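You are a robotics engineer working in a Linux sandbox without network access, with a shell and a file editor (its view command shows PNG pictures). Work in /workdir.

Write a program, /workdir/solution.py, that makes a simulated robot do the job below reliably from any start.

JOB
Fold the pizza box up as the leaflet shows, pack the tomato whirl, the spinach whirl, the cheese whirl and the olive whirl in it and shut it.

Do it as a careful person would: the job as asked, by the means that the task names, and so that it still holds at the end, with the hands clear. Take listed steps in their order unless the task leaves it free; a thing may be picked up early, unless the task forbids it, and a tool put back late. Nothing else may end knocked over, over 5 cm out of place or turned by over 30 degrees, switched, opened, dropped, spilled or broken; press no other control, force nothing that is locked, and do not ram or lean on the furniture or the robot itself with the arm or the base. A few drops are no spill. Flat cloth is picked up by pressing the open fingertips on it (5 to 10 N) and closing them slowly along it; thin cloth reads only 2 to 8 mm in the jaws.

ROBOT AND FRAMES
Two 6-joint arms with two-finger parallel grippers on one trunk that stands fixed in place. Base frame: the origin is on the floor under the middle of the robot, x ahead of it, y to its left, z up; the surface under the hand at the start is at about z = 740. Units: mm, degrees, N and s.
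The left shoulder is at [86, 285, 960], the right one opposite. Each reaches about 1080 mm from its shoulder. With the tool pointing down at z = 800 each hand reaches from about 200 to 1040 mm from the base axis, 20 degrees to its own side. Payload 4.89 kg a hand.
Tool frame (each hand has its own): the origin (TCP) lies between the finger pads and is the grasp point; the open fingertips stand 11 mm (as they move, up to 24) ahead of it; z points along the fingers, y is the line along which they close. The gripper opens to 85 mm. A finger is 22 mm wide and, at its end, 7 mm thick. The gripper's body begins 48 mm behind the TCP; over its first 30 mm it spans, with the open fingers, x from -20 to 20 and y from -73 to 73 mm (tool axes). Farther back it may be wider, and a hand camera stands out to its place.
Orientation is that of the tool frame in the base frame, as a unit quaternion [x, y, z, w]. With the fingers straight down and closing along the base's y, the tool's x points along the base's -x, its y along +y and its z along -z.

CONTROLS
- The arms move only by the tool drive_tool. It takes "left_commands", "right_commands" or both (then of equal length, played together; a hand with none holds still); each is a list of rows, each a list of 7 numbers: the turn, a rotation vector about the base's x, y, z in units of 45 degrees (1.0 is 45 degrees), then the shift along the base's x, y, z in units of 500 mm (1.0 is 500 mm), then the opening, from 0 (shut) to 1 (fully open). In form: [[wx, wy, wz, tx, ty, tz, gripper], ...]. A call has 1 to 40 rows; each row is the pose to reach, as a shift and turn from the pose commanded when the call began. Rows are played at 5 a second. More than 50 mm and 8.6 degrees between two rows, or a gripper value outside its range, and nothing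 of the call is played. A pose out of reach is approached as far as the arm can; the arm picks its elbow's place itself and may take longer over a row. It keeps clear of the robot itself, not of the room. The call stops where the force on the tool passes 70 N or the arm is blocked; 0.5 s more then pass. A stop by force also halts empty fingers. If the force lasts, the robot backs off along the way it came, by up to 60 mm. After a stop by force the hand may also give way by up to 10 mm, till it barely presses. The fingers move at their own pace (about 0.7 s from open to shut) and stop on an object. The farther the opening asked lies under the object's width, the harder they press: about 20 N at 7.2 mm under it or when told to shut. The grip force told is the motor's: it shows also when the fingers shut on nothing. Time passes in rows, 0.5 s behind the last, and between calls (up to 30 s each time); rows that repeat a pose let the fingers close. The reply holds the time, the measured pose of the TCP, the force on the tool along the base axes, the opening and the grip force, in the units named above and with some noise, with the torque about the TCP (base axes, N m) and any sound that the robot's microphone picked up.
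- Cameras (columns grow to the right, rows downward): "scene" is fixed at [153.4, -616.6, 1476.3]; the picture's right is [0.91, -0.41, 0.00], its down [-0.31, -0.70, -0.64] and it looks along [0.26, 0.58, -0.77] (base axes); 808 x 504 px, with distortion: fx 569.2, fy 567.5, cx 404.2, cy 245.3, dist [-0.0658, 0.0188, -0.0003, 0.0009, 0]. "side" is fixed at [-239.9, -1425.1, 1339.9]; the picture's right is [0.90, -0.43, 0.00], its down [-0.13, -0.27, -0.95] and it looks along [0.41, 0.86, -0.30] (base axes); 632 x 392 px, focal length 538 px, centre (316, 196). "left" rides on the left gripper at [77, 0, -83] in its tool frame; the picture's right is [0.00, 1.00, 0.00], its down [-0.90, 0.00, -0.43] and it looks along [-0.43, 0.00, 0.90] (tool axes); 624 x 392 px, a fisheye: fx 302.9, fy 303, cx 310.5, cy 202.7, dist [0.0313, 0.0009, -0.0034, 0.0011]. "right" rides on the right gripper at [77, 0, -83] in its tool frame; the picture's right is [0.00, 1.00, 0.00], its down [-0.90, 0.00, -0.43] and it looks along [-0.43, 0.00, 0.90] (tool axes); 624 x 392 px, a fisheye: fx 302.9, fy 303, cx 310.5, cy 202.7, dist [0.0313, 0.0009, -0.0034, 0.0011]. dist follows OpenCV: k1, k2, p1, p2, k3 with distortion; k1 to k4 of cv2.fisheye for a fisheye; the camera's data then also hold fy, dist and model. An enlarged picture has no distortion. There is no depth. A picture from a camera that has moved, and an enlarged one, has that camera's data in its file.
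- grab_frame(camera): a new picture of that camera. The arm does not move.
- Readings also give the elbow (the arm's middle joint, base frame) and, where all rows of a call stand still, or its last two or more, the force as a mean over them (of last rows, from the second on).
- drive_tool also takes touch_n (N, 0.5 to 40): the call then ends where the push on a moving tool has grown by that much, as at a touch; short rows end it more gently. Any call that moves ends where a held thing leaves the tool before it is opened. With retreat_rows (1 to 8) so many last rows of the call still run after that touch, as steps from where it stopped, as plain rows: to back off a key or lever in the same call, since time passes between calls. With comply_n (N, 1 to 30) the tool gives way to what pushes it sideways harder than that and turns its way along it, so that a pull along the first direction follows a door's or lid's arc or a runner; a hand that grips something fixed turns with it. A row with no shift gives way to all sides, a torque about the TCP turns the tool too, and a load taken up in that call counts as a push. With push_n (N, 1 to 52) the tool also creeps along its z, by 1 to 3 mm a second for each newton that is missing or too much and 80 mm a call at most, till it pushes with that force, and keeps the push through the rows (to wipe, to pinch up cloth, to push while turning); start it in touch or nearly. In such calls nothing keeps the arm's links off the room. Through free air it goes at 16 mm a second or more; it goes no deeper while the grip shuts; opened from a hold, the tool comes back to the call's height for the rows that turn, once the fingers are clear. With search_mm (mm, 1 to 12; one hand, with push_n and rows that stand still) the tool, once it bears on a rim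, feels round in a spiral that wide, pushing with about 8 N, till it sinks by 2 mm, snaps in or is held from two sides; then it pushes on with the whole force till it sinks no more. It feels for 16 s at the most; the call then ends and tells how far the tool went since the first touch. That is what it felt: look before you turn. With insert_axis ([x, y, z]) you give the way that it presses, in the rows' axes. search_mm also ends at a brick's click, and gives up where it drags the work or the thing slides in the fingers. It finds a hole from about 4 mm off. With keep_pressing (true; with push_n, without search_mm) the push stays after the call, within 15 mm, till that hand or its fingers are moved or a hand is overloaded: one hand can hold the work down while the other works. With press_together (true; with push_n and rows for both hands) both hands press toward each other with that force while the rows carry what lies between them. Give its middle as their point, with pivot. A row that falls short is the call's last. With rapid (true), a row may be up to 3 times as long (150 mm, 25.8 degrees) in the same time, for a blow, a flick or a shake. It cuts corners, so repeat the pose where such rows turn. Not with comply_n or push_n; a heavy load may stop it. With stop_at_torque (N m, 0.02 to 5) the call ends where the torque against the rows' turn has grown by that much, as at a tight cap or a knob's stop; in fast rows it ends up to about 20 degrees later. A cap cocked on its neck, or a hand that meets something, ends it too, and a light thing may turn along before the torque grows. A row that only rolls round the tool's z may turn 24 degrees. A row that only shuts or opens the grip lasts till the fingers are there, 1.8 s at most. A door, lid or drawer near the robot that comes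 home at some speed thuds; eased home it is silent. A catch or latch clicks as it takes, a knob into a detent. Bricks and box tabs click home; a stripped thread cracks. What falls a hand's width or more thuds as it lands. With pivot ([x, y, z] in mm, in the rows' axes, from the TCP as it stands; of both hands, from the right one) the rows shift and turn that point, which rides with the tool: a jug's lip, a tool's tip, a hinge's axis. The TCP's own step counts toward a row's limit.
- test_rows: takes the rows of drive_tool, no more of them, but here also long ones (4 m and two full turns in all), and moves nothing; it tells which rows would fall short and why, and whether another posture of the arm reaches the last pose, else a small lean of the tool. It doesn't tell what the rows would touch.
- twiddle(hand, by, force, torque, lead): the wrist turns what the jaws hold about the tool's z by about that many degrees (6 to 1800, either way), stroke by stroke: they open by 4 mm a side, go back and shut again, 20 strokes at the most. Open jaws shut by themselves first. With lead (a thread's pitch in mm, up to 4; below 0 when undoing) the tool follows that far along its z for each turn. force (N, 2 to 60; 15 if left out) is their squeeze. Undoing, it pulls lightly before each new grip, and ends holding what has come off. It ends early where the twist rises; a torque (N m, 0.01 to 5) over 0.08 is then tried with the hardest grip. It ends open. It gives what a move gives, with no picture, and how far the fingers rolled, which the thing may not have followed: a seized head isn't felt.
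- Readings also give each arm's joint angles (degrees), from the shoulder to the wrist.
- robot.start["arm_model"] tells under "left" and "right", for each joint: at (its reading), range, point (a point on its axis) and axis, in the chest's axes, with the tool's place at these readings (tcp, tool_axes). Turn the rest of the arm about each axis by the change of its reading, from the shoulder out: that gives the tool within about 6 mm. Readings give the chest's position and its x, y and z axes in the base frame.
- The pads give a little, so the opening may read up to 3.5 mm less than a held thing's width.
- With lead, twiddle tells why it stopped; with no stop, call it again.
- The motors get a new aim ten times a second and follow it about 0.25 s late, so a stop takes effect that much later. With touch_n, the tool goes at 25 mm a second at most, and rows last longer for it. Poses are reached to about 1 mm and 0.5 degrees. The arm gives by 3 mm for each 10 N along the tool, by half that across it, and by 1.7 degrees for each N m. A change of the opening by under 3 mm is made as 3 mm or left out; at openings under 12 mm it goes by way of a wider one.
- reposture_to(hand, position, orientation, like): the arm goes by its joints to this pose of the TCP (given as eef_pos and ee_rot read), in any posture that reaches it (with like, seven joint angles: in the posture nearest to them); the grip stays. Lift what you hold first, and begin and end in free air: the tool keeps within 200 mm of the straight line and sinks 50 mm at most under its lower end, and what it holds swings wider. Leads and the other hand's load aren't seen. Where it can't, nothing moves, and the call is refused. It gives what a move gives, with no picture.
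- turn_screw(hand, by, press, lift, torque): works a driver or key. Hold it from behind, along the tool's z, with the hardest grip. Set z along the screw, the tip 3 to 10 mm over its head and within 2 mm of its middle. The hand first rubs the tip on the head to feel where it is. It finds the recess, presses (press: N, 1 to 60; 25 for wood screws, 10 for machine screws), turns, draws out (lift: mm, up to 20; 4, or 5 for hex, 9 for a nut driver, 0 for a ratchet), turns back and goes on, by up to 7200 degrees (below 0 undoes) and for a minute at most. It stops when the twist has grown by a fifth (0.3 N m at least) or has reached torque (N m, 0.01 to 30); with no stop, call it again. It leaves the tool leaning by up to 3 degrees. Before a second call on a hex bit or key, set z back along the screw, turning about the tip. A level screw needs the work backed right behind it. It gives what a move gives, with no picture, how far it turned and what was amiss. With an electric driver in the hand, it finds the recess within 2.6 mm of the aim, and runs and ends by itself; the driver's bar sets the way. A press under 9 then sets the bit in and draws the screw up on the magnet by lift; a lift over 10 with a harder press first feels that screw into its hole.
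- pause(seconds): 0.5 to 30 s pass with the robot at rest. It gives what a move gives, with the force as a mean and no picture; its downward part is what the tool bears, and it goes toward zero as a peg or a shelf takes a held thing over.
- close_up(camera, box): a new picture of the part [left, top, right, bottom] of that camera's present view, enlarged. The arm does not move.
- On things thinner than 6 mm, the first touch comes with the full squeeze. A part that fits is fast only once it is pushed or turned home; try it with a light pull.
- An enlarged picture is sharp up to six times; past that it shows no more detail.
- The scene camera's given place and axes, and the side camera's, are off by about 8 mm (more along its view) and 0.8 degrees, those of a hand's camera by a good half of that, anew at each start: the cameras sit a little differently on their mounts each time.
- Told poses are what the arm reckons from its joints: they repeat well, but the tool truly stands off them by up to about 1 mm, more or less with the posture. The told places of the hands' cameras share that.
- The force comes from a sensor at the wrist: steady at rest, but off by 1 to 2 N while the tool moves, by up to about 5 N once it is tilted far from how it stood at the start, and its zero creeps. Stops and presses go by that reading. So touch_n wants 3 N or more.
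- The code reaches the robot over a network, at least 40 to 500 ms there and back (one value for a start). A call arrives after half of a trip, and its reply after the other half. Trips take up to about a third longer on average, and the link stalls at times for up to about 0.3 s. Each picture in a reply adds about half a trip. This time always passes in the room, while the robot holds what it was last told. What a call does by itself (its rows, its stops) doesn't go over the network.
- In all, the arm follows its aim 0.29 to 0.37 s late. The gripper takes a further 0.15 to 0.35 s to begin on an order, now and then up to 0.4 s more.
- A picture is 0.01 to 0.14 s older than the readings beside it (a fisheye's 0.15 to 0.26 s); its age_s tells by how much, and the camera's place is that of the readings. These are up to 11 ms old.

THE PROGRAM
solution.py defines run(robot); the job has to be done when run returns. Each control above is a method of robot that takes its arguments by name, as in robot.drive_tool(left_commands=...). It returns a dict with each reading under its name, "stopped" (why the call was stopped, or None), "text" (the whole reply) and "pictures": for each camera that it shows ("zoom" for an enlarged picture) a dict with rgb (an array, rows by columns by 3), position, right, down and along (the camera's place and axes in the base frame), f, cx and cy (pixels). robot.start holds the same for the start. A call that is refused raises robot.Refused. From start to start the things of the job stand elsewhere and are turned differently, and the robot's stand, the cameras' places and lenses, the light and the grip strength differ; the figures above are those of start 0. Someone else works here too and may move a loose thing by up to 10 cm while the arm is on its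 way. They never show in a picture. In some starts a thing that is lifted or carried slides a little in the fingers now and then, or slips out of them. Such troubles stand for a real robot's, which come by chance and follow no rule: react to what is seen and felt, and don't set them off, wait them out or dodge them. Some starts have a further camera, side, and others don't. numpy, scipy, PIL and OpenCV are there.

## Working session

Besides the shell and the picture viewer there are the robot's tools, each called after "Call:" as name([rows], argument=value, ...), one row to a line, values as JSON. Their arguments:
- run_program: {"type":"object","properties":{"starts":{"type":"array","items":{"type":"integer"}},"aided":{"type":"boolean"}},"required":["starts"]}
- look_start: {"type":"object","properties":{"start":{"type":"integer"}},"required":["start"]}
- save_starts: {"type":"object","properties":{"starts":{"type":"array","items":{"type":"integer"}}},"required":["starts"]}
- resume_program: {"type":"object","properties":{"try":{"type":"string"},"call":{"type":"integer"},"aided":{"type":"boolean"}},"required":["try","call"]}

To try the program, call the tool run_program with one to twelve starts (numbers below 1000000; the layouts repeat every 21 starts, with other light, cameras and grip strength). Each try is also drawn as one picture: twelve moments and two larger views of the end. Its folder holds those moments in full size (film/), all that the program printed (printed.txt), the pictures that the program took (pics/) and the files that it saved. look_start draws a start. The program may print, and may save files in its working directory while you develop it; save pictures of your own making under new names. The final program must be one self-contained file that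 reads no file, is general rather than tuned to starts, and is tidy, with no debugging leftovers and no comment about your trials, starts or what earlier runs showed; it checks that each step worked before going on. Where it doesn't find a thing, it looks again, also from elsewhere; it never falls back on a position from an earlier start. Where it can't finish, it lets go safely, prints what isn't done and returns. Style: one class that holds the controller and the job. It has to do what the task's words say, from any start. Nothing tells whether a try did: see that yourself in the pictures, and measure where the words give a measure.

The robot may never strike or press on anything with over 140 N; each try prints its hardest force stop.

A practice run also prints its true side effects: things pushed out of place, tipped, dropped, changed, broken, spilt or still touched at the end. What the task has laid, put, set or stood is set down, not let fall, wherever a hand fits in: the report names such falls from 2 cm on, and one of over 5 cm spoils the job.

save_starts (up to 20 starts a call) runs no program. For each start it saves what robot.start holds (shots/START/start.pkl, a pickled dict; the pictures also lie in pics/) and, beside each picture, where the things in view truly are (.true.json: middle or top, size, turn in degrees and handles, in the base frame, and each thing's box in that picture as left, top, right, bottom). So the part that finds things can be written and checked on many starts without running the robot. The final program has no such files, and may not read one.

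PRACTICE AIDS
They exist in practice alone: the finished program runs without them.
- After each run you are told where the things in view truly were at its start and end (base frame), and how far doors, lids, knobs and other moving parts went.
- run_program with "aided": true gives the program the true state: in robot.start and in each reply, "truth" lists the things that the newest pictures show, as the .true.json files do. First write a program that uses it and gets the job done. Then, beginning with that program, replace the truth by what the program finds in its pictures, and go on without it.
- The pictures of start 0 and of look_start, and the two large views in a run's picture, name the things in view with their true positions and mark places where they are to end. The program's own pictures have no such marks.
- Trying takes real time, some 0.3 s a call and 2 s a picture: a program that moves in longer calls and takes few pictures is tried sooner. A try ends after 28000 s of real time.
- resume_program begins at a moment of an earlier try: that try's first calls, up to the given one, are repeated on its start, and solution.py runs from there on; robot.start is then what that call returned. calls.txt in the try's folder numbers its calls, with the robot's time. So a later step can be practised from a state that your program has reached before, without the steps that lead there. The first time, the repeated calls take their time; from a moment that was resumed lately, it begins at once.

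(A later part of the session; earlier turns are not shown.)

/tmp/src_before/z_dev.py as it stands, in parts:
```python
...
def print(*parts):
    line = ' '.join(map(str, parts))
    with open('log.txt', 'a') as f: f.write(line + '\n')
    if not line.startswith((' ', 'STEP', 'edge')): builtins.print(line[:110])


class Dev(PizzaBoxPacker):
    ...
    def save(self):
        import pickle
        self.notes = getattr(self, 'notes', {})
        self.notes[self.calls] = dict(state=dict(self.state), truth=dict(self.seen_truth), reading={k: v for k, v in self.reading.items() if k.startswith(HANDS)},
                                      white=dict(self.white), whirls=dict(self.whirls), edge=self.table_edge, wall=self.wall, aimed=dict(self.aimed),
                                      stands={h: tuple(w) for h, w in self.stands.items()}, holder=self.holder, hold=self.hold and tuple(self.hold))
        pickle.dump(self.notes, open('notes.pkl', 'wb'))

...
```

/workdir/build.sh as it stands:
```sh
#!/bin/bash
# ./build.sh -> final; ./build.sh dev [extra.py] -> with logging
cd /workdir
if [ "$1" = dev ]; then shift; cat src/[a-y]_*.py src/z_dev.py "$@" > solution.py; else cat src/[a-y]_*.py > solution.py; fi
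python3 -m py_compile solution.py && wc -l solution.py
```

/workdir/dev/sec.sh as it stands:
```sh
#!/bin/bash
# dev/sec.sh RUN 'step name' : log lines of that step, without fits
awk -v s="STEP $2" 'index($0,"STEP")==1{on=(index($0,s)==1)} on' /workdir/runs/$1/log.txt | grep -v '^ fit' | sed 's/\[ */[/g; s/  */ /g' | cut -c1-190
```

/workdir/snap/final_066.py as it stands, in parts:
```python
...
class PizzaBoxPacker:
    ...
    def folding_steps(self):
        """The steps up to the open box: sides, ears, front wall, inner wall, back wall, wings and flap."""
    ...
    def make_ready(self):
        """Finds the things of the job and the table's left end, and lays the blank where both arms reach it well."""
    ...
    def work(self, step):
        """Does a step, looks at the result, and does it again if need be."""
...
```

View /workdir/runs/066_start643/film.png

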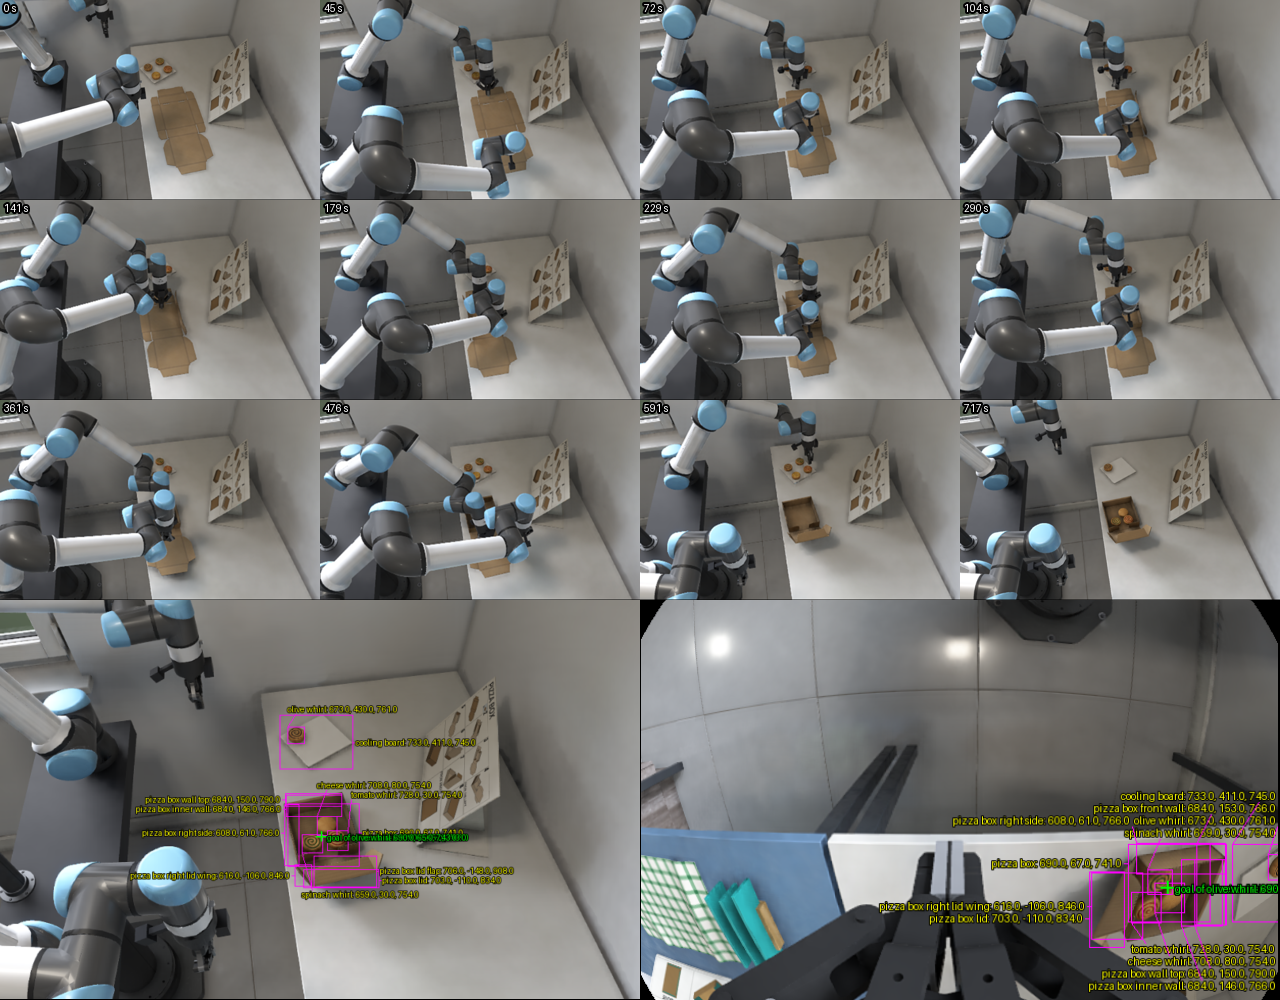

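```bash
cd /workdir && ls runs/066_start643 runs/066_start643/pics | tail -40; tail -60 runs/066_start643/calls.txt | cut -c1-220; cat src/z_dev.py
```

```text
314_left.json
314_left.png
315_right.json
315_right.png
321_left.json
321_left.png
322_right.json
322_right.png
326_left.json
326_left.png
337_left.json
337_left.png
338_right.json
338_right.png
344_left.json
344_left.png
345_right.json
345_right.png
349_left.json
349_left.png
371_left.json
371_left.png
372_right.json
372_right.png
374_left.json
374_left.png
377_left.json
377_left.png
379_left.json
379_left.png
381_left.json
381_left.png
383_left.json
383_left.png
385_left.json
385_left.png
387_left.json
387_left.png
389_left.json
389_left.png
286 631.2 s drive_tool
287 632.3 s pause
288 634.2 s drive_tool
289 635.2 s pause
290 636.8 s drive_tool
291 637.8 s pause
292 641.5 s drive_tool
293 642.6 s pause
294 642.6 s grab_frame
295 642.7 s grab_frame
296 644.2 s drive_tool
297 645.2 s pause
298 648.5 s drive_tool
299 651.7 s drive_tool
300 653.4 s drive_tool
301 653.4 s grab_frame
302 653.5 s grab_frame
303 656.7 s drive_tool
304 657.8 s drive_tool
305 657.9 s grab_frame
306 659.0 s drive_tool
307 661.5 s drive_tool
308 664.0 s drive_tool
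309 665.1 s pause
310 666.6 s drive_tool
311 667.6 s pause
312 670.3 s drive_tool
313 671.4 s pause
314 672.4 s pause
315 673.5 s pause
316 674.5 s pause
317 675.5 s pause
318 676.6 s pause
319 677.6 s pause
320 678.7 s pause
321 679.7 s pause
322 680.8 s pause
323 681.8 s pause
324 682.9 s pause
325 685.0 s drive_tool
326 686.6 s drive_tool
327 686.6 s grab_frame
328 686.7 s grab_frame
329 688.9 s drive_tool
330 688.9 s grab_frame
331 692.2 s drive_tool
332 692.3 s grab_frame
333 696.1 s drive_tool
334 696.1 s grab_frame
335 699.2 s drive_tool
336 699.2 s grab_frame
337 701.9 s drive_tool
338 702.0 s grab_frame
339 706.0 s drive_tool
340 706.1 s grab_frame
341 708.8 s drive_tool
342 708.8 s grab_frame
343 712.2 s drive_tool
344 712.3 s grab_frame
345 717.2 s drive_tool


np.set_printoptions(precision=1, suppress=True, linewidth=250)
TRUE_NAMES = {n: 'pizza box ' + n.replace('far', 'left').replace('near', 'right').replace('wing', 'lid wing').replace('flap', 'lid flap') for n in PANELS}
SHORT = {n: ''.join(w[0] for w in n.split()) if ' ' in n else n[:3] for n in PANELS}
PIV = {'front wall': (0, 86.5), 'back wall': (0, -86.5), 'left side': (81.5, 0), 'right side': (-81.5, 0), 'pizza box': (0, 0)}


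import builtins


def print(*parts):
    line = ' '.join(map(str, parts))
    with open('log.txt', 'a') as f: f.write(line + '\n')
    if not line.startswith((' ', 'STEP', 'edge')): builtins.print(line[:110])


class Dev(PizzaBoxPacker):
    truth, verbose, calls, only = [], True, 0, None

    def call(self, control, **arguments):
        reply = super().call(control, **arguments)
        self.calls += 1
        if reply.get('truth'): self.truth = reply['truth']
        if control == 'grab_frame': self.seen_truth.update({t['name']: t for t in reply.get('truth') or []})
        odd = [l for l in reply['text'].split('\n') if l and not l.startswith(('left_', 'right_', 'time_s', 'chest', 'stops so')) and 'joints allow' not in l]
        if odd and control == 'drive_tool': print('   >>', ' '.join(odd)[:260])
        return reply

    def true_state(self, things):
        now = {t['name']: t for t in things}
        state = {n: now[k]['now'] for n, k in TRUE_NAMES.items() if k in now and 'now' in now[k]}
        now = {k.replace('pizza box ', ''): t for k, t in now.items()}
        a, b = [q for n, q in PIV.items() if n in now], [now[n].get('pivot', now[n]['centre'])[:2] for n in PIV if n in now]
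        if len(a) >= 3:
            a, b = np.array(a, float), np.array(b, float); am, bm = a.mean(0), b.mean(0)
            H = (a - am).T @ (b - bm); yaw = np.degrees(np.arctan2(H[0, 1] - H[1, 0], H[0, 0] + H[1, 1]))
            state['place'] = vec(*(bm - turn(Z, yaw)[:2, :2] @ am), yaw)
        return state

    def look(self, cameras=HANDS):
        self.seen_truth = {}
        views = super().look(cameras)
        self.pictures = getattr(self, 'pictures', []) + [(self.calls - len(views) + i + 1, v.camera) for i, v in enumerate(views)]
        self.save()
        return views

    def save(self):
        import pickle
        self.notes = getattr(self, 'notes', {})
        self.notes[self.calls] = dict(state=dict(self.state), truth=dict(self.seen_truth), reading={k: v for k, v in self.reading.items() if k.startswith(HANDS)},
                                      white=dict(self.white), whirls=dict(self.whirls), edge=self.table_edge, wall=self.wall, aimed=dict(self.aimed),
                                      stands={h: tuple(w) for h, w in self.stands.items()}, holder=self.holder, hold=self.hold and tuple(self.hold))
        pickle.dump(self.notes, open('notes.pkl', 'wb'))

    def fit(self, views, leeway):
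        result = super().fit(views, leeway)
        true = self.true_state(self.seen_truth.values())
        print(' fit#%d %.2f' % (self.calls, result), self.place(), 'err', self.place() - true['place'] if 'place' in true else '',
              ' '.join('%s=%.0f/%s' % (SHORT[n], self.state[n], '%.0f' % true[n] if n in true else '?') for n in PANELS
                       if abs(self.state[n]) > 1 or abs(true.get(n, 0)) > 1), 't%.0f' % self.reading['time_s'])
        self.save()
        return result

    def find_whirls(self, view):
        found = super().find_whirls(view)
        print(' whirls#%d' % self.calls, *('%s %s' % (n, (p - self.seen_truth[n + ' whirl']['centre'])[:2] if n + ' whirl' in self.seen_truth else p[:2]) for n, p in found.items()))
        return found

    playing = False

    def play(self, *moves):
        self.playing = True
        try:
            super().play(*moves)
        finally:
            self.playing = False

    def go(self, move):
        before = self.true_state(self.truth)
        try:
            super().go(move)
        finally:
            if self.verbose and self.playing:
                axes, origin = self.box_frame(); out = []; true = self.true_state(self.truth)
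                for hand in HANDS:
                    if getattr(move, hand):
                        way = getattr(move, hand)[-1]; p, R = self.pose(hand)
                        out += [hand[0], (p + R @ way.at - way.point) @ axes, self.force(hand) @ axes]
                        if way.grip or way.at[2] < 20: out += ['o%.1f g%.1f' % (self.reading[hand + '_opening'], self.reading[hand + '_grip_force'])]
                print('  #%d' % self.calls, *out, ' '.join('%s=%.0f' % (SHORT[n], true[n]) for n in PANELS if n in true and abs(true[n] - before.get(n, 0)) > 2),
                      self.place() - true['place'] if 'place' in true else '')

    def choose(self, step, places=None, failed=()):
        choices = super().choose(step, places, failed)
        print('STEP', step.name, '#%d' % self.calls, *('%s=%s' % kv for kv in choices.items()), 't%.0f' % self.reading['time_s'])
        return choices

    def best_place(self, steps):
        place = super().best_place(steps)
        print('edge', vec(*self.table_edge), 'wall %.0f' % self.wall[1], 'place', place, 'mounts', *(vec(*(self.state[h, i] for i in range(6))) for h in HANDS))
        return place


def run(robot):
    Dev(robot).do_job()
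```

```bash
cd /workdir && python - <<'E'
from PIL import Image
ims=[Image.open(f'runs/066_start643/pics/{n}.png') for n in ('349_left','371_left','374_left','372_right')]
W=Image.new('RGB',(1248,784))
for i,im in enumerate(ims): W.paste(im,((i%2)*624,(i//2)*392))
W.save('/tmp/a.png')
Image.open('runs/066_start643/pics/374_left.png').crop((180,40,460,260)).resize((1120,880),Image.LANCZOS).save('/tmp/b.png')
E
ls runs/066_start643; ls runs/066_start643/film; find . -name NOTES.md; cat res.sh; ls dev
```

```text
calls.txt
film
film.png
pics
printed.txt
solution.py
00_0s.png
01_45s.png
02_72s.png
03_104s.png
04_141s.png
05_179s.png
06_229s.png
07_290s.png
08_361s.png
09_476s.png
10_591s.png
11_717s.png
./NOTES.md
#!/bin/bash
# ./res.sh extra.py RUN:CALL ... : dev build that starts from the noted state of that call; extra.py defines go_on(job)
cd /workdir
extra=$1; shift
python3 - "$@" > /tmp/state.py <<'PY'
import pickle, sys, base64
picked = []
for arg in sys.argv[1:]:
    run, call = arg.split(':'); call = int(call)
    notes = pickle.load(open(f'runs/{run}/notes.pkl', 'rb'))
    assert call in notes, (run, sorted(notes))
    picked.append({**notes[call], 'call': call})
print(f'''
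NOTE = {base64.b64encode(pickle.dumps(picked))!r}
def run(robot):
    import pickle, base64
    def off(n):
        s = robot.start
        if 'right_eef_pos' in s: return sum(length(vec(*s[h + '_eef_pos']) - n['reading'][h + '_eef_pos']) for h in HANDS)
        (h, d), = s['pictures'].items()
        return length(vec(*d['position']) - n['reading'][h + '_eef_pos'] - Rotation.from_quat(n['reading'][h + '_ee_rot']).apply([77, 0, -83]))
    n = min(pickle.loads(base64.b64decode(NOTE)), key=off)
    class Shim:
        Refused = robot.Refused
        start = {{**n['reading'], 'time_s': 0}}
        def __getattr__(self, k): return getattr(robot, k)
    job = Dev(Shim()); job.calls = n['call']
    job.state.update(n['state']); job.white, job.whirls, job.table_edge, job.aimed, job.wall = n['white'], n['whirls'], n['edge'], n['aimed'], n['wall']
    job.stands = {{h: Way(*w) for h, w in n['stands'].items()}}; job.holder, job.hold = n['holder'], n['hold'] and Way(*n['hold'])
    job.truth = list(n['truth'].values()); job.seen_truth = {{}}
    job.steps = {{s.name: s for s in job.folding_steps() + job.closing_steps()}}
    try:
        go_on(job)
    except Trouble as trouble:
        print('GAVE UP', trouble)
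''')
PY
./build.sh dev $extra /tmp/state.py
b1.py
e1.py
e2.py
e3.py
e4.py
e5.py
e6.py
f1.py
f2.py
f3.py
g1.py
g2.py
g3.py
g4.py
g5.py
g6.py
h1.py
h2.py
h3.py
h4.py
h5.py
k1.py
k10.py
k11.py
k2.py
k3.py
k4.py
k5.py
k6.py
k7.py
k8.py
k9.py
lib0.py
lib1.py
lib2.py
mont.py
off.py
offl.py
p1.py
sec.sh
steps.sh
t1.py
t10.py
t11.py
t12.py
t13.py
t14.py
t15.py
t16.py
t17.py
t18.py
t19.py
t2.py
t20.py
t21.py
t22.py
t23.py
t24.py
t25.py
t26.py
t27.py
t28.py
t29.py
t3.py
t4.py
t5.py
t6.py
t7.py
t8.py
t9.py
vtest0.py
w1.py
w2.py
```

View /tmp/a.png

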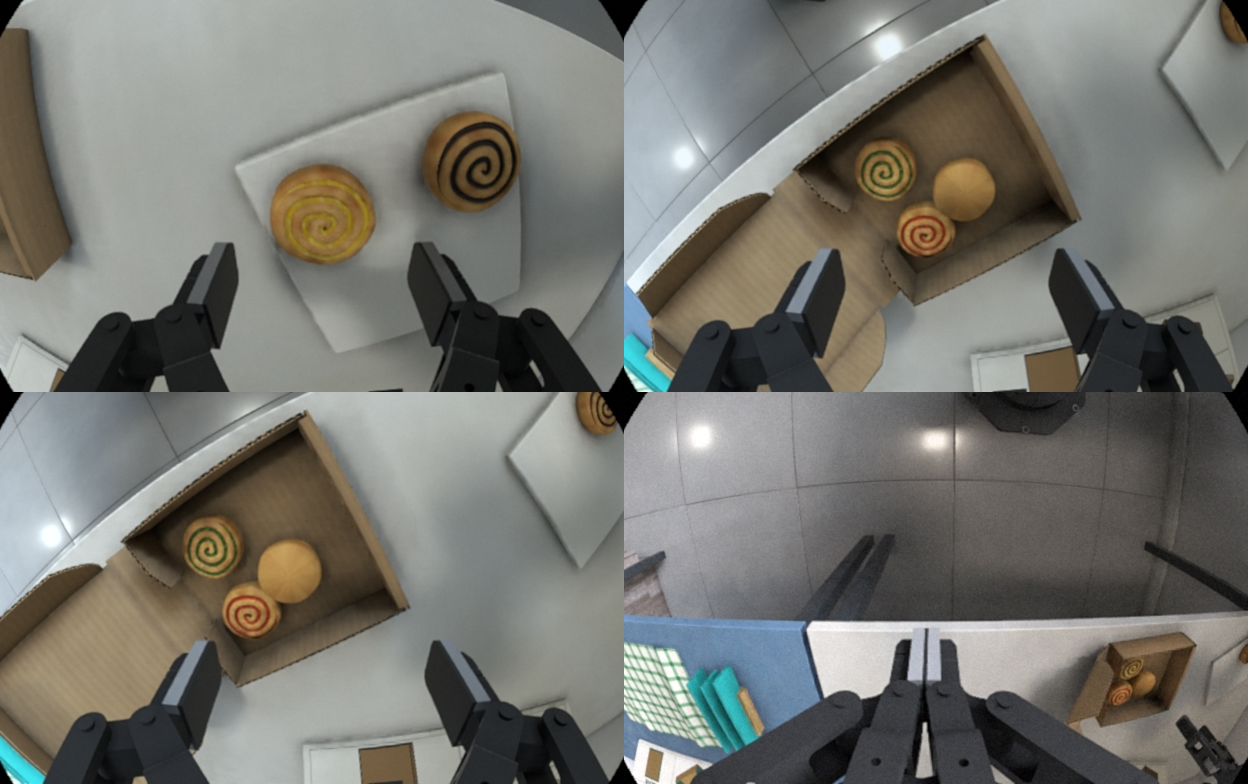

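```bash
cd /workdir && dev/sec.sh 065_start428 'far wing' | cut -c1-200; echo; dev/sec.sh 065_start431 'near wing' | cut -c1-200
```

```text
STEP far wing #165 hand=right lean=0 swing=0 t374
 #169 l [-0.1 -0.3 -0.2] [0.5 -0.4 -1. ] [-0. 0.4 -0.6]
 #170 l [0.3 -0.2 -0.1] [0.6 0.2 -0.7] iw=89 [-0. 0.4 -0.6]
 #171 l [-0.8 0.7 -0.6] [-2.3 0.1 47.8] [-0.4 0.6 -0.2]
 #175 r [-0.3 -0.1 0.3] [0.2 -0.3 6. ] [-0.4 0.1 -0.3]
 #176 r [-0.4 -0. 1.4] [19.6 0.7 1. ] [-0.4 0.1 -0.3]
 #178 r [-1.9 0.7 -0.7] [0.2 0.1 -0.3] fw=4 [-0.7 0.1 -0.2]
 #179 r [0.5 -0. -0.2] [0.2 0.3 -0.2] [-0.7 0.1 -0.2]
STEP far wing #182 hand=right lean=0 swing=0 t412
 #184 r [-1.1 0.1 0.2] [-0.8 1.5 4.5] [-0.5 0.1 -0.2]
 #185 r [0.5 0.3 1.3] [21.7 1. 1.7] [-0.5 0.1 -0.2]
 #187 r [-0.4 -0.1 0.9] [3. 0.3 3.5] fw=100 [-0.7 0.1 -0.1]
 #188 r [-0.1 -0.3 0.4] [-0.2 0.1 -0.4] fw=52 [-0.7 0.1 -0.1]

STEP near wing #189 hand=left lean=30 swing=0 t466
 #194 r [-0.3 -0.3 0.7] [0.8 -1.8 0.7] [0.2 0.4 0.1]
 #195 r [-0.6 -0.6 0.2] [0.7 -1.5 0.5] bw=6 [0.1 0.5 -0.2]
 #196 r [-1.8 -0.1 -0.2] [-0.5 1.2 48. ] [0.8 0.8 0. ]
 #200 l [0.2 0.3 -0.4] [-3.1 0.6 7.3] nfe=90 [0.1 0.5 -0.2]
 #201 l [1.8 0.1 0.5] [-16.7 -1.1 1.3] [0.1 0.5 -0.2]
 #203 l [2.7 0.3 -0.3] [-0.3 -0.6 1. ] nw=6 [-0.3 0.9 0.2]
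 #204 l [0.2 -0. 0.1] [0.3 -1.3 1.5] [0.1 0.8 -0. ]
STEP near wing #207 hand=left lean=30 swing=0 t511
 #209 l [-0.6 0.3 -0.6] [-2.7 0.6 7.6] nfe=90 [0.1 0.6 -0.1]
 #210 l [1.1 0.3 1.3] [-17.9 -1. 2.5] [0.1 0.6 -0.1]
 #212 l [1. 0.3 0.1] [-3.9 -0.6 3.1] nw=101 [-0.4 1.1 -0.1]
 #213 l [0.3 0.2 -0.3] [0.1 -0.7 0.8] nw=54 [-0.4 1.1 -0.1]
```

View /workdir/runs/066_start637/film.png

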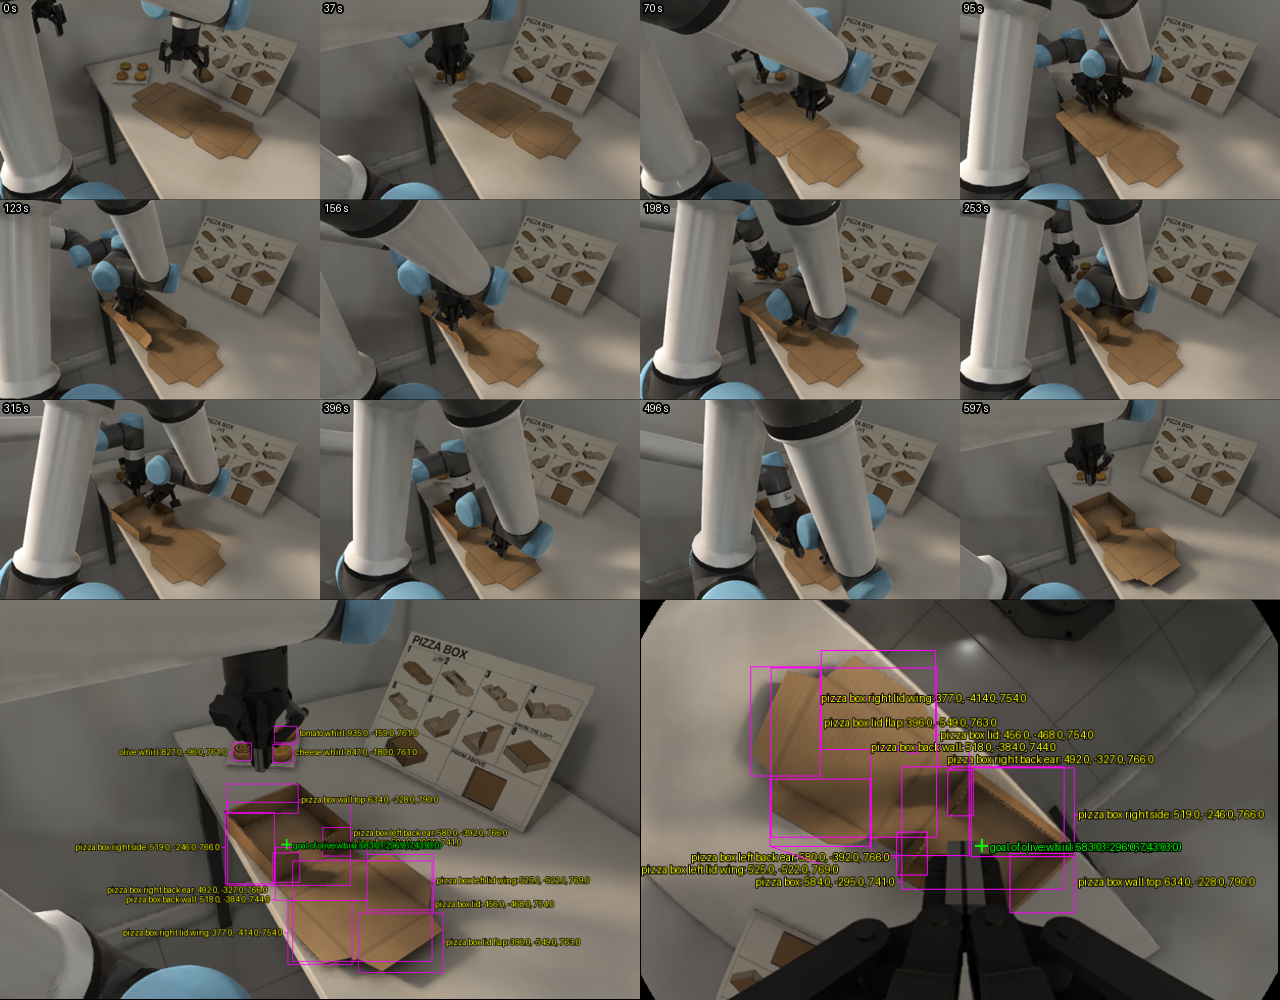

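```bash
cd /workdir
cat > dev/k12.py <<'E'
def run(robot):
    job = Dev(robot)
    try:
        job.make_ready()
        for step in job.folding_steps():
            job.work(step)
    except Trouble as trouble:
        print('GAVE UP', trouble)
E
./build.sh dev dev/k12.py
```

```text
1469 solution.py
```

Call:
run_program(starts=[637,632,643], aided=true)

```text
start 637: the program ran to its end; ended at 587 s after 238 calls; force stops 0; side effects: pizza box lid is still touched; picture: runs/067_start637/film.png
truly, at the start (base frame, mm): pizza box middle [703.0, -395.0, 741.0], turned 155.0 degrees; tomato whirl middle [935.0, -159.0, 761.0], turned -77.0 degrees; pizza box inside top [702.0, -396.0, 743.0], turned 155.0 degrees; spinach whirl middle [915.0, -75.0, 761.0], turned -7.0 degrees; cheese whirl middle [847.0, -180.0, 761.0], turned 63.0 degrees; olive whirl middle [827.0, -96.0, 761.0], turned 133.0 degrees; pizza box right back ear middle [560.0, -449.0, 741.0], turned to 0.0 degrees (shut 90.0, open 0.0); pizza box right side middle [607.0, -349.0, 741.0], turned to 0.0 degrees (shut 90.0, open 0.0); pizza box back wall middle [655.0, -495.0, 741.0], turned to -0.0 degrees (shut 90.0, open 0.0); pizza box right lid wing middle [522.0, -552.0, 741.0], turned to 0.0 degrees (shut 90.0, open 0.0); pizza box lid middle [610.0, -590.0, 741.0], turned to 0.0 degrees (shut 90.0, open 0.0); pizza box right front ear middle [655.0, -248.0, 741.0], turned to -0.0 degrees (shut 90.0, open 0.0); pizza box left back ear middle [751.0, -539.0, 741.0], turned to 0.0 degrees (shut 90.0, open 0.0); pizza box left side middle [798.0, -440.0, 741.0], turned to 0.0 degrees (shut 90.0, open 0.0); pizza box front wall middle [750.0, -294.0, 741.0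], turned to -0.0 degrees (shut 90.0, open 0.0); pizza box left lid wing middle [695.0, -634.0, 741.0], turned to 0.0 degrees (shut 90.0, open 0.0)
truly, at the end (base frame, mm): pizza box middle [583.0, -298.0, 749.0], turned 145.0 degrees; tomato whirl middle [935.0, -159.0, 761.0], turned -77.0 degrees; pizza box inside top [582.0, -300.0, 751.0], turned 145.0 degrees; spinach whirl middle [915.0, -75.0, 761.0], turned -7.0 degrees; cheese whirl middle [847.0, -180.0, 761.0], turned 63.0 degrees; olive whirl middle [827.0, -96.0, 761.0], turned 133.0 degrees; pizza box lid flap middle [400.0, -556.0, 742.0], turned to 1.1 degrees (shut 90.0, open 0.0); pizza box lid middle [458.0, -474.0, 741.0], turned to -0.0 degrees (shut 90.0, open 0.0); pizza box left lid wing middle [528.0, -528.0, 756.0], turned to 53.7 degrees (shut 90.0, open 0.0); pizza box right lid wing middle [378.0, -421.0, 741.0], turned to 0.3 degrees (shut 90.0, open 0.0); pizza box wall top middle [629.0, -234.0, 805.0], turned to 90.3 degrees (shut 90.0, open 0.0); pizza box front wall middle [632.0, -230.0, 782.0], turned to 89.4 degrees (shut 90.0, open 0.0); pizza box inner wall middle [628.0, -235.0, 781.0], turned to 88.8 degrees (shut 90.0, open 0.0); pizza box right front ear middle [587.0, -202.0, 781.0], turned to 89.6 degrees (shut 90.0, open 0.0); pizza box left front ear middle [673.0, -263.0, 781.0], turned to 89.6 degrees (shut 90.0, open 0.0); pizza box back wall middle [519.0, -388.0, 741.0], turned to 5.3 degrees (shut 90.0, open 0.0)
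truly, parts that move: pizza box right back ear turns from 90 (shut) to 0 (open) degrees: 0 at the start, -27.9 to 162.4 on the way, 94.8 at the end; pizza box right side turns from 90 (shut) to 0 (open) degrees: 0 at the start, 0 to 146.8 on the way, 89.2 at the end; pizza box back wall turns from 90 (shut) to 0 (open) degrees: -0 at the start, -1.2 to 83.9 on the way, 5.3 at the end; pizza box right lid wing turns from 90 (shut) to 0 (open) degrees: 0 at the start, 0 to 0.7 on the way, 0.3 at the end; pizza box lid turns from 90 (shut) to 0 (open) degrees: 0 at the start, -4 to 13 on the way, -0 at the end; pizza box right front ear turns from 90 (shut) to 0 (open) degrees: -0 at the start, -27.9 to 146.5 on the way, 89.6 at the end; pizza box left back ear turns from 90 (shut) to 0 (open) degrees: 0 at the start, -27.9 to 162.8 on the way, 95.1 at the end; pizza box left side turns from 90 (shut) to 0 (open) degrees: 0 at the start, 0 to 146.5 on the way, 89.2 at the end
GAVE UP it does not stay as it should

start 632: the program ran to its end; ended at 534 s after 225 calls; force stops 0; side effects: pizza box is still touched; picture: runs/067_start632/film.png
truly, at the start (base frame, mm): pizza box middle [733.0, 12.0, 741.0], turned -168.0 degrees; tomato whirl middle [816.0, 434.0, 761.0], turned 30.0 degrees; pizza box inside top [733.0, 10.0, 743.0], turned -168.0 degrees; spinach whirl middle [741.0, 391.0, 761.0], turned 100.0 degrees; cheese whirl middle [861.0, 355.0, 761.0], turned 170.0 degrees; olive whirl middle [786.0, 313.0, 761.0], turned -120.0 degrees; pizza box right side middle [630.0, -10.0, 741.0], turned to 0.0 degrees (shut 90.0, open 0.0); pizza box right back ear middle [653.0, -118.0, 741.0], turned to 0.0 degrees (shut 90.0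, open 0.0); pizza box right front ear middle [606.0, 100.0, 741.0], turned to -0.0 degrees (shut 90.0, open 0.0); pizza box back wall middle [756.0, -96.0, 741.0], turned to -0.0 degrees (shut 90.0, open 0.0); pizza box front wall middle [710.0, 120.0, 741.0], turned to -0.0 degrees (shut 90.0, open 0.0); pizza box wall top middle [704.0, 147.0, 741.0], turned to -0.0 degrees (shut 90.0, open 0.0); pizza box right lid wing middle [686.0, -223.0, 741.0], turned to 0.0 degrees (shut 90.0, open 0.0); pizza box inner wall middle [698.0, 173.0, 741.0], turned to 0.0 degrees (shut 90.0, open 0.0); pizza box lid middle [779.0, -199.0, 741.0], turned to 0.0 degrees (shut 90.0, open 0.0); pizza box left side middle [836.0, 34.0, 741.0], turned to 0.0 degrees (shut 90.0, open 0.0)
truly, at the end (base frame, mm): pizza box middle [679.0, 10.0, 741.0], turned -175.0 degrees; tomato whirl middle [816.0, 434.0, 761.0], turned 30.0 degrees; pizza box inside top [679.0, 8.0, 743.0], turned -175.0 degrees; spinach whirl middle [741.0, 391.0, 761.0], turned 100.0 degrees; cheese whirl middle [861.0, 355.0, 761.0], turned 170.0 degrees; olive whirl middle [786.0, 313.0, 761.0], turned -120.0 degrees; pizza box inner wall middle [672.0, 89.0, 766.0], turned to 89.4 degrees (shut 90.0, open 0.0); pizza box left front ear middle [724.0, 97.0, 766.0], turned to 89.6 degrees (shut 90.0, open 0.0); pizza box lid flap middle [699.0, -202.0, 910.0], turned to 90.7 degrees (shut 90.0, open 0.0); pizza box front wall middle [671.0, 96.0, 766.0], turned to 89.4 degrees (shut 90.0, open 0.0); pizza box wall top middle [672.0, 93.0, 790.0], turned to 89.7 degrees (shut 90.0, open 0.0); pizza box left side middle [761.0, 17.0, 766.0], turned to 89.2 degrees (shut 90.0, open 0.0); pizza box lid middle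 [696.0, -165.0, 835.0], turned to 10.4 degrees (shut 90.0, open 0.0); pizza box right front ear middle [619.0, 88.0, 766.0], turned to 89.6 degrees (shut 90.0, open 0.0); pizza box right lid wing middle [608.0, -163.0, 848.0], turned to 59.2 degrees (shut 90.0, open 0.0); pizza box right side middle [598.0, 2.0, 766.0], turned to 89.2 degrees (shut 90.0, open 0.0)
truly, parts that move: pizza box right side turns from 90 (shut) to 0 (open) degrees: 0 at the start, 0 to 146.7 on the way, 89.2 at the end; pizza box right back ear turns from 90 (shut) to 0 (open) degrees: 0 at the start, -27.9 to 164.7 on the way, 96.4 at the end; pizza box right front ear turns from 90 (shut) to 0 (open) degrees: -0 at the start, -27.9 to 147.1 on the way, 89.6 at the end; pizza box back wall turns from 90 (shut) to 0 (open) degrees: -0 at the start, -0.7 to 84 on the way, 5.1 at the end; pizza box front wall turns from 90 (shut) to 0 (open) degrees: -0 at the start, -0.1 to 90.6 on the way, 89.4 at the end; pizza box wall top turns from 90 (shut) to 0 (open) degrees: -0 at the start, -0 to 96.4 on the way, 89.7 at the end; pizza box right lid wing turns from 90 (shut) to 0 (open) degrees: 0 at the start, -0.1 to 102.5 on the way, 59.2 at the end; pizza box inner wall turns from 90 (shut) to 0 (open) degrees: 0 at the start, 0 to 110 on the way, 89.4 at the end

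start 643: the program ran to its end; ended at 578 s after 252 calls; force stops 0; side effects: pizza box is still touched; picture: runs/067_start643/film.png
truly, at the start (base frame, mm): pizza box middle [784.0, 66.0, 741.0], turned -178.0 degrees; tomato whirl middle [792.0, 393.0, 761.0], turned -64.0 degrees; pizza box inside top [784.0, 65.0, 743.0], turned -178.0 degrees; spinach whirl middle [754.0, 470.0, 761.0], turned 6.0 degrees; cheese whirl middle [712.0, 353.0, 761.0], turned 76.0 degrees; olive whirl middle [673.0, 430.0, 761.0], turned 146.0 degrees; pizza box right back ear middle [681.0, -47.0, 741.0], turned to 0.0 degrees (shut 90.0, open 0.0); pizza box right side middle [678.0, 63.0, 741.0], turned to 0.0 degrees (shut 90.0, open 0.0); pizza box right lid wing middle [695.0, -156.0, 741.0], turned to 0.0 degrees (shut 90.0, open 0.0); pizza box back wall middle [787.0, -44.0, 741.0], turned to -0.0 degrees (shut 90.0, open 0.0); pizza box right front ear middle [675.0, 176.0, 741.0], turned to -0.0 degrees (shut 90.0, open 0.0); pizza box lid middle [790.0, -150.0, 741.0], turned to 0.0 degrees (shut 90.0, open 0.0); cooling board middle [733.0, 411.0, 745.0], turned -64.0 degrees; pizza box front wall middle [780.0, 177.0, 741.0], turned to -0.0 degrees (shut 90.0, open 0.0); pizza box lid flap middle [793.0, -251.0, 741.0], turned to 0.0 degrees (shut 90.0, open 0.0); pizza box wall top middle [779.0, 205.0, 741.0], turned to -0.0 degrees (shut 90.0, open 0.0)
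truly, at the end (base frame, mm): pizza box middle [692.0, 64.0, 741.0], turned -175.0 degrees; tomato whirl middle [792.0, 393.0, 761.0], turned -64.0 degrees; pizza box inside top [692.0, 62.0, 743.0], turned -175.0 degrees; spinach whirl middle [754.0, 470.0, 761.0], turned 6.0 degrees; cheese whirl middle [712.0, 353.0, 761.0], turned 76.0 degrees; olive whirl middle [673.0, 430.0, 761.0], turned 146.0 degrees; pizza box lid flap middle [709.0, -148.0, 910.0], turned to 91.3 degrees (shut 90.0, open 0.0); pizza box inner wall middle [685.0, 143.0, 766.0], turned to 89.4 degrees (shut 90.0, open 0.0); pizza box left front ear middle [738.0, 151.0, 766.0], turned to 89.6 degrees (shut 90.0, open 0.0); pizza box front wall middle [685.0, 150.0, 766.0], turned to 89.4 degrees (shut 90.0, open 0.0); pizza box wall top middle [685.0, 147.0, 790.0], turned to 89.7 degrees (shut 90.0, open 0.0); pizza box left side middle [773.0, 70.0, 766.0], turned to 89.2 degrees (shut 90.0, open 0.0); pizza box lid middle [706.0, -111.0, 835.0], turned to 11.6 degrees (shut 90.0, open 0.0); pizza box right front ear middle [633.0, 143.0, 766.0], turned to 89.6 degrees (shut 90.0, open 0.0); pizza box right lid wing middle [619.0, -108.0, 847.0], turned to 60.0 degrees (shut 90.0, open 0.0); pizza box right side middle [610.0, 57.0, 766.0], turned to 89.2 degrees (shut 90.0, open 0.0)
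truly, parts that move: pizza box right back ear turns from 90 (shut) to 0 (open) degrees: 0 at the start, -27.9 to 164.5 on the way, 96.1 at the end; pizza box right side turns from 90 (shut) to 0 (open) degrees: 0 at the start, 0 to 146.6 on the way, 89.2 at the end; pizza box right lid wing turns from 90 (shut) to 0 (open) degrees: 0 at the start, 0 to 104.1 on the way, 60 at the end; pizza box back wall turns from 90 (shut) to 0 (open) degrees: -0 at the start, -0.8 to 83 on the way, 5.1 at the end; pizza box right front ear turns from 90 (shut) to 0 (open) degrees: -0 at the start, -27.9 to 145.7 on the way, 89.6 at the end; pizza box lid turns from 90 (shut) to 0 (open) degrees: 0 at the start, -3.7 to 22.2 on the way, 11.6 at the end; pizza box front wall turns from 90 (shut) to 0 (open) degrees: -0 at the start, -0.1 to 90.6 on the way, 89.4 at the end; pizza box lid flap turns from 90 (shut) to 0 (open) degrees: 0 at the start, 0 to 155.1 on the way, 91.3 at the end
near side: the right hand does not feel what it should
```

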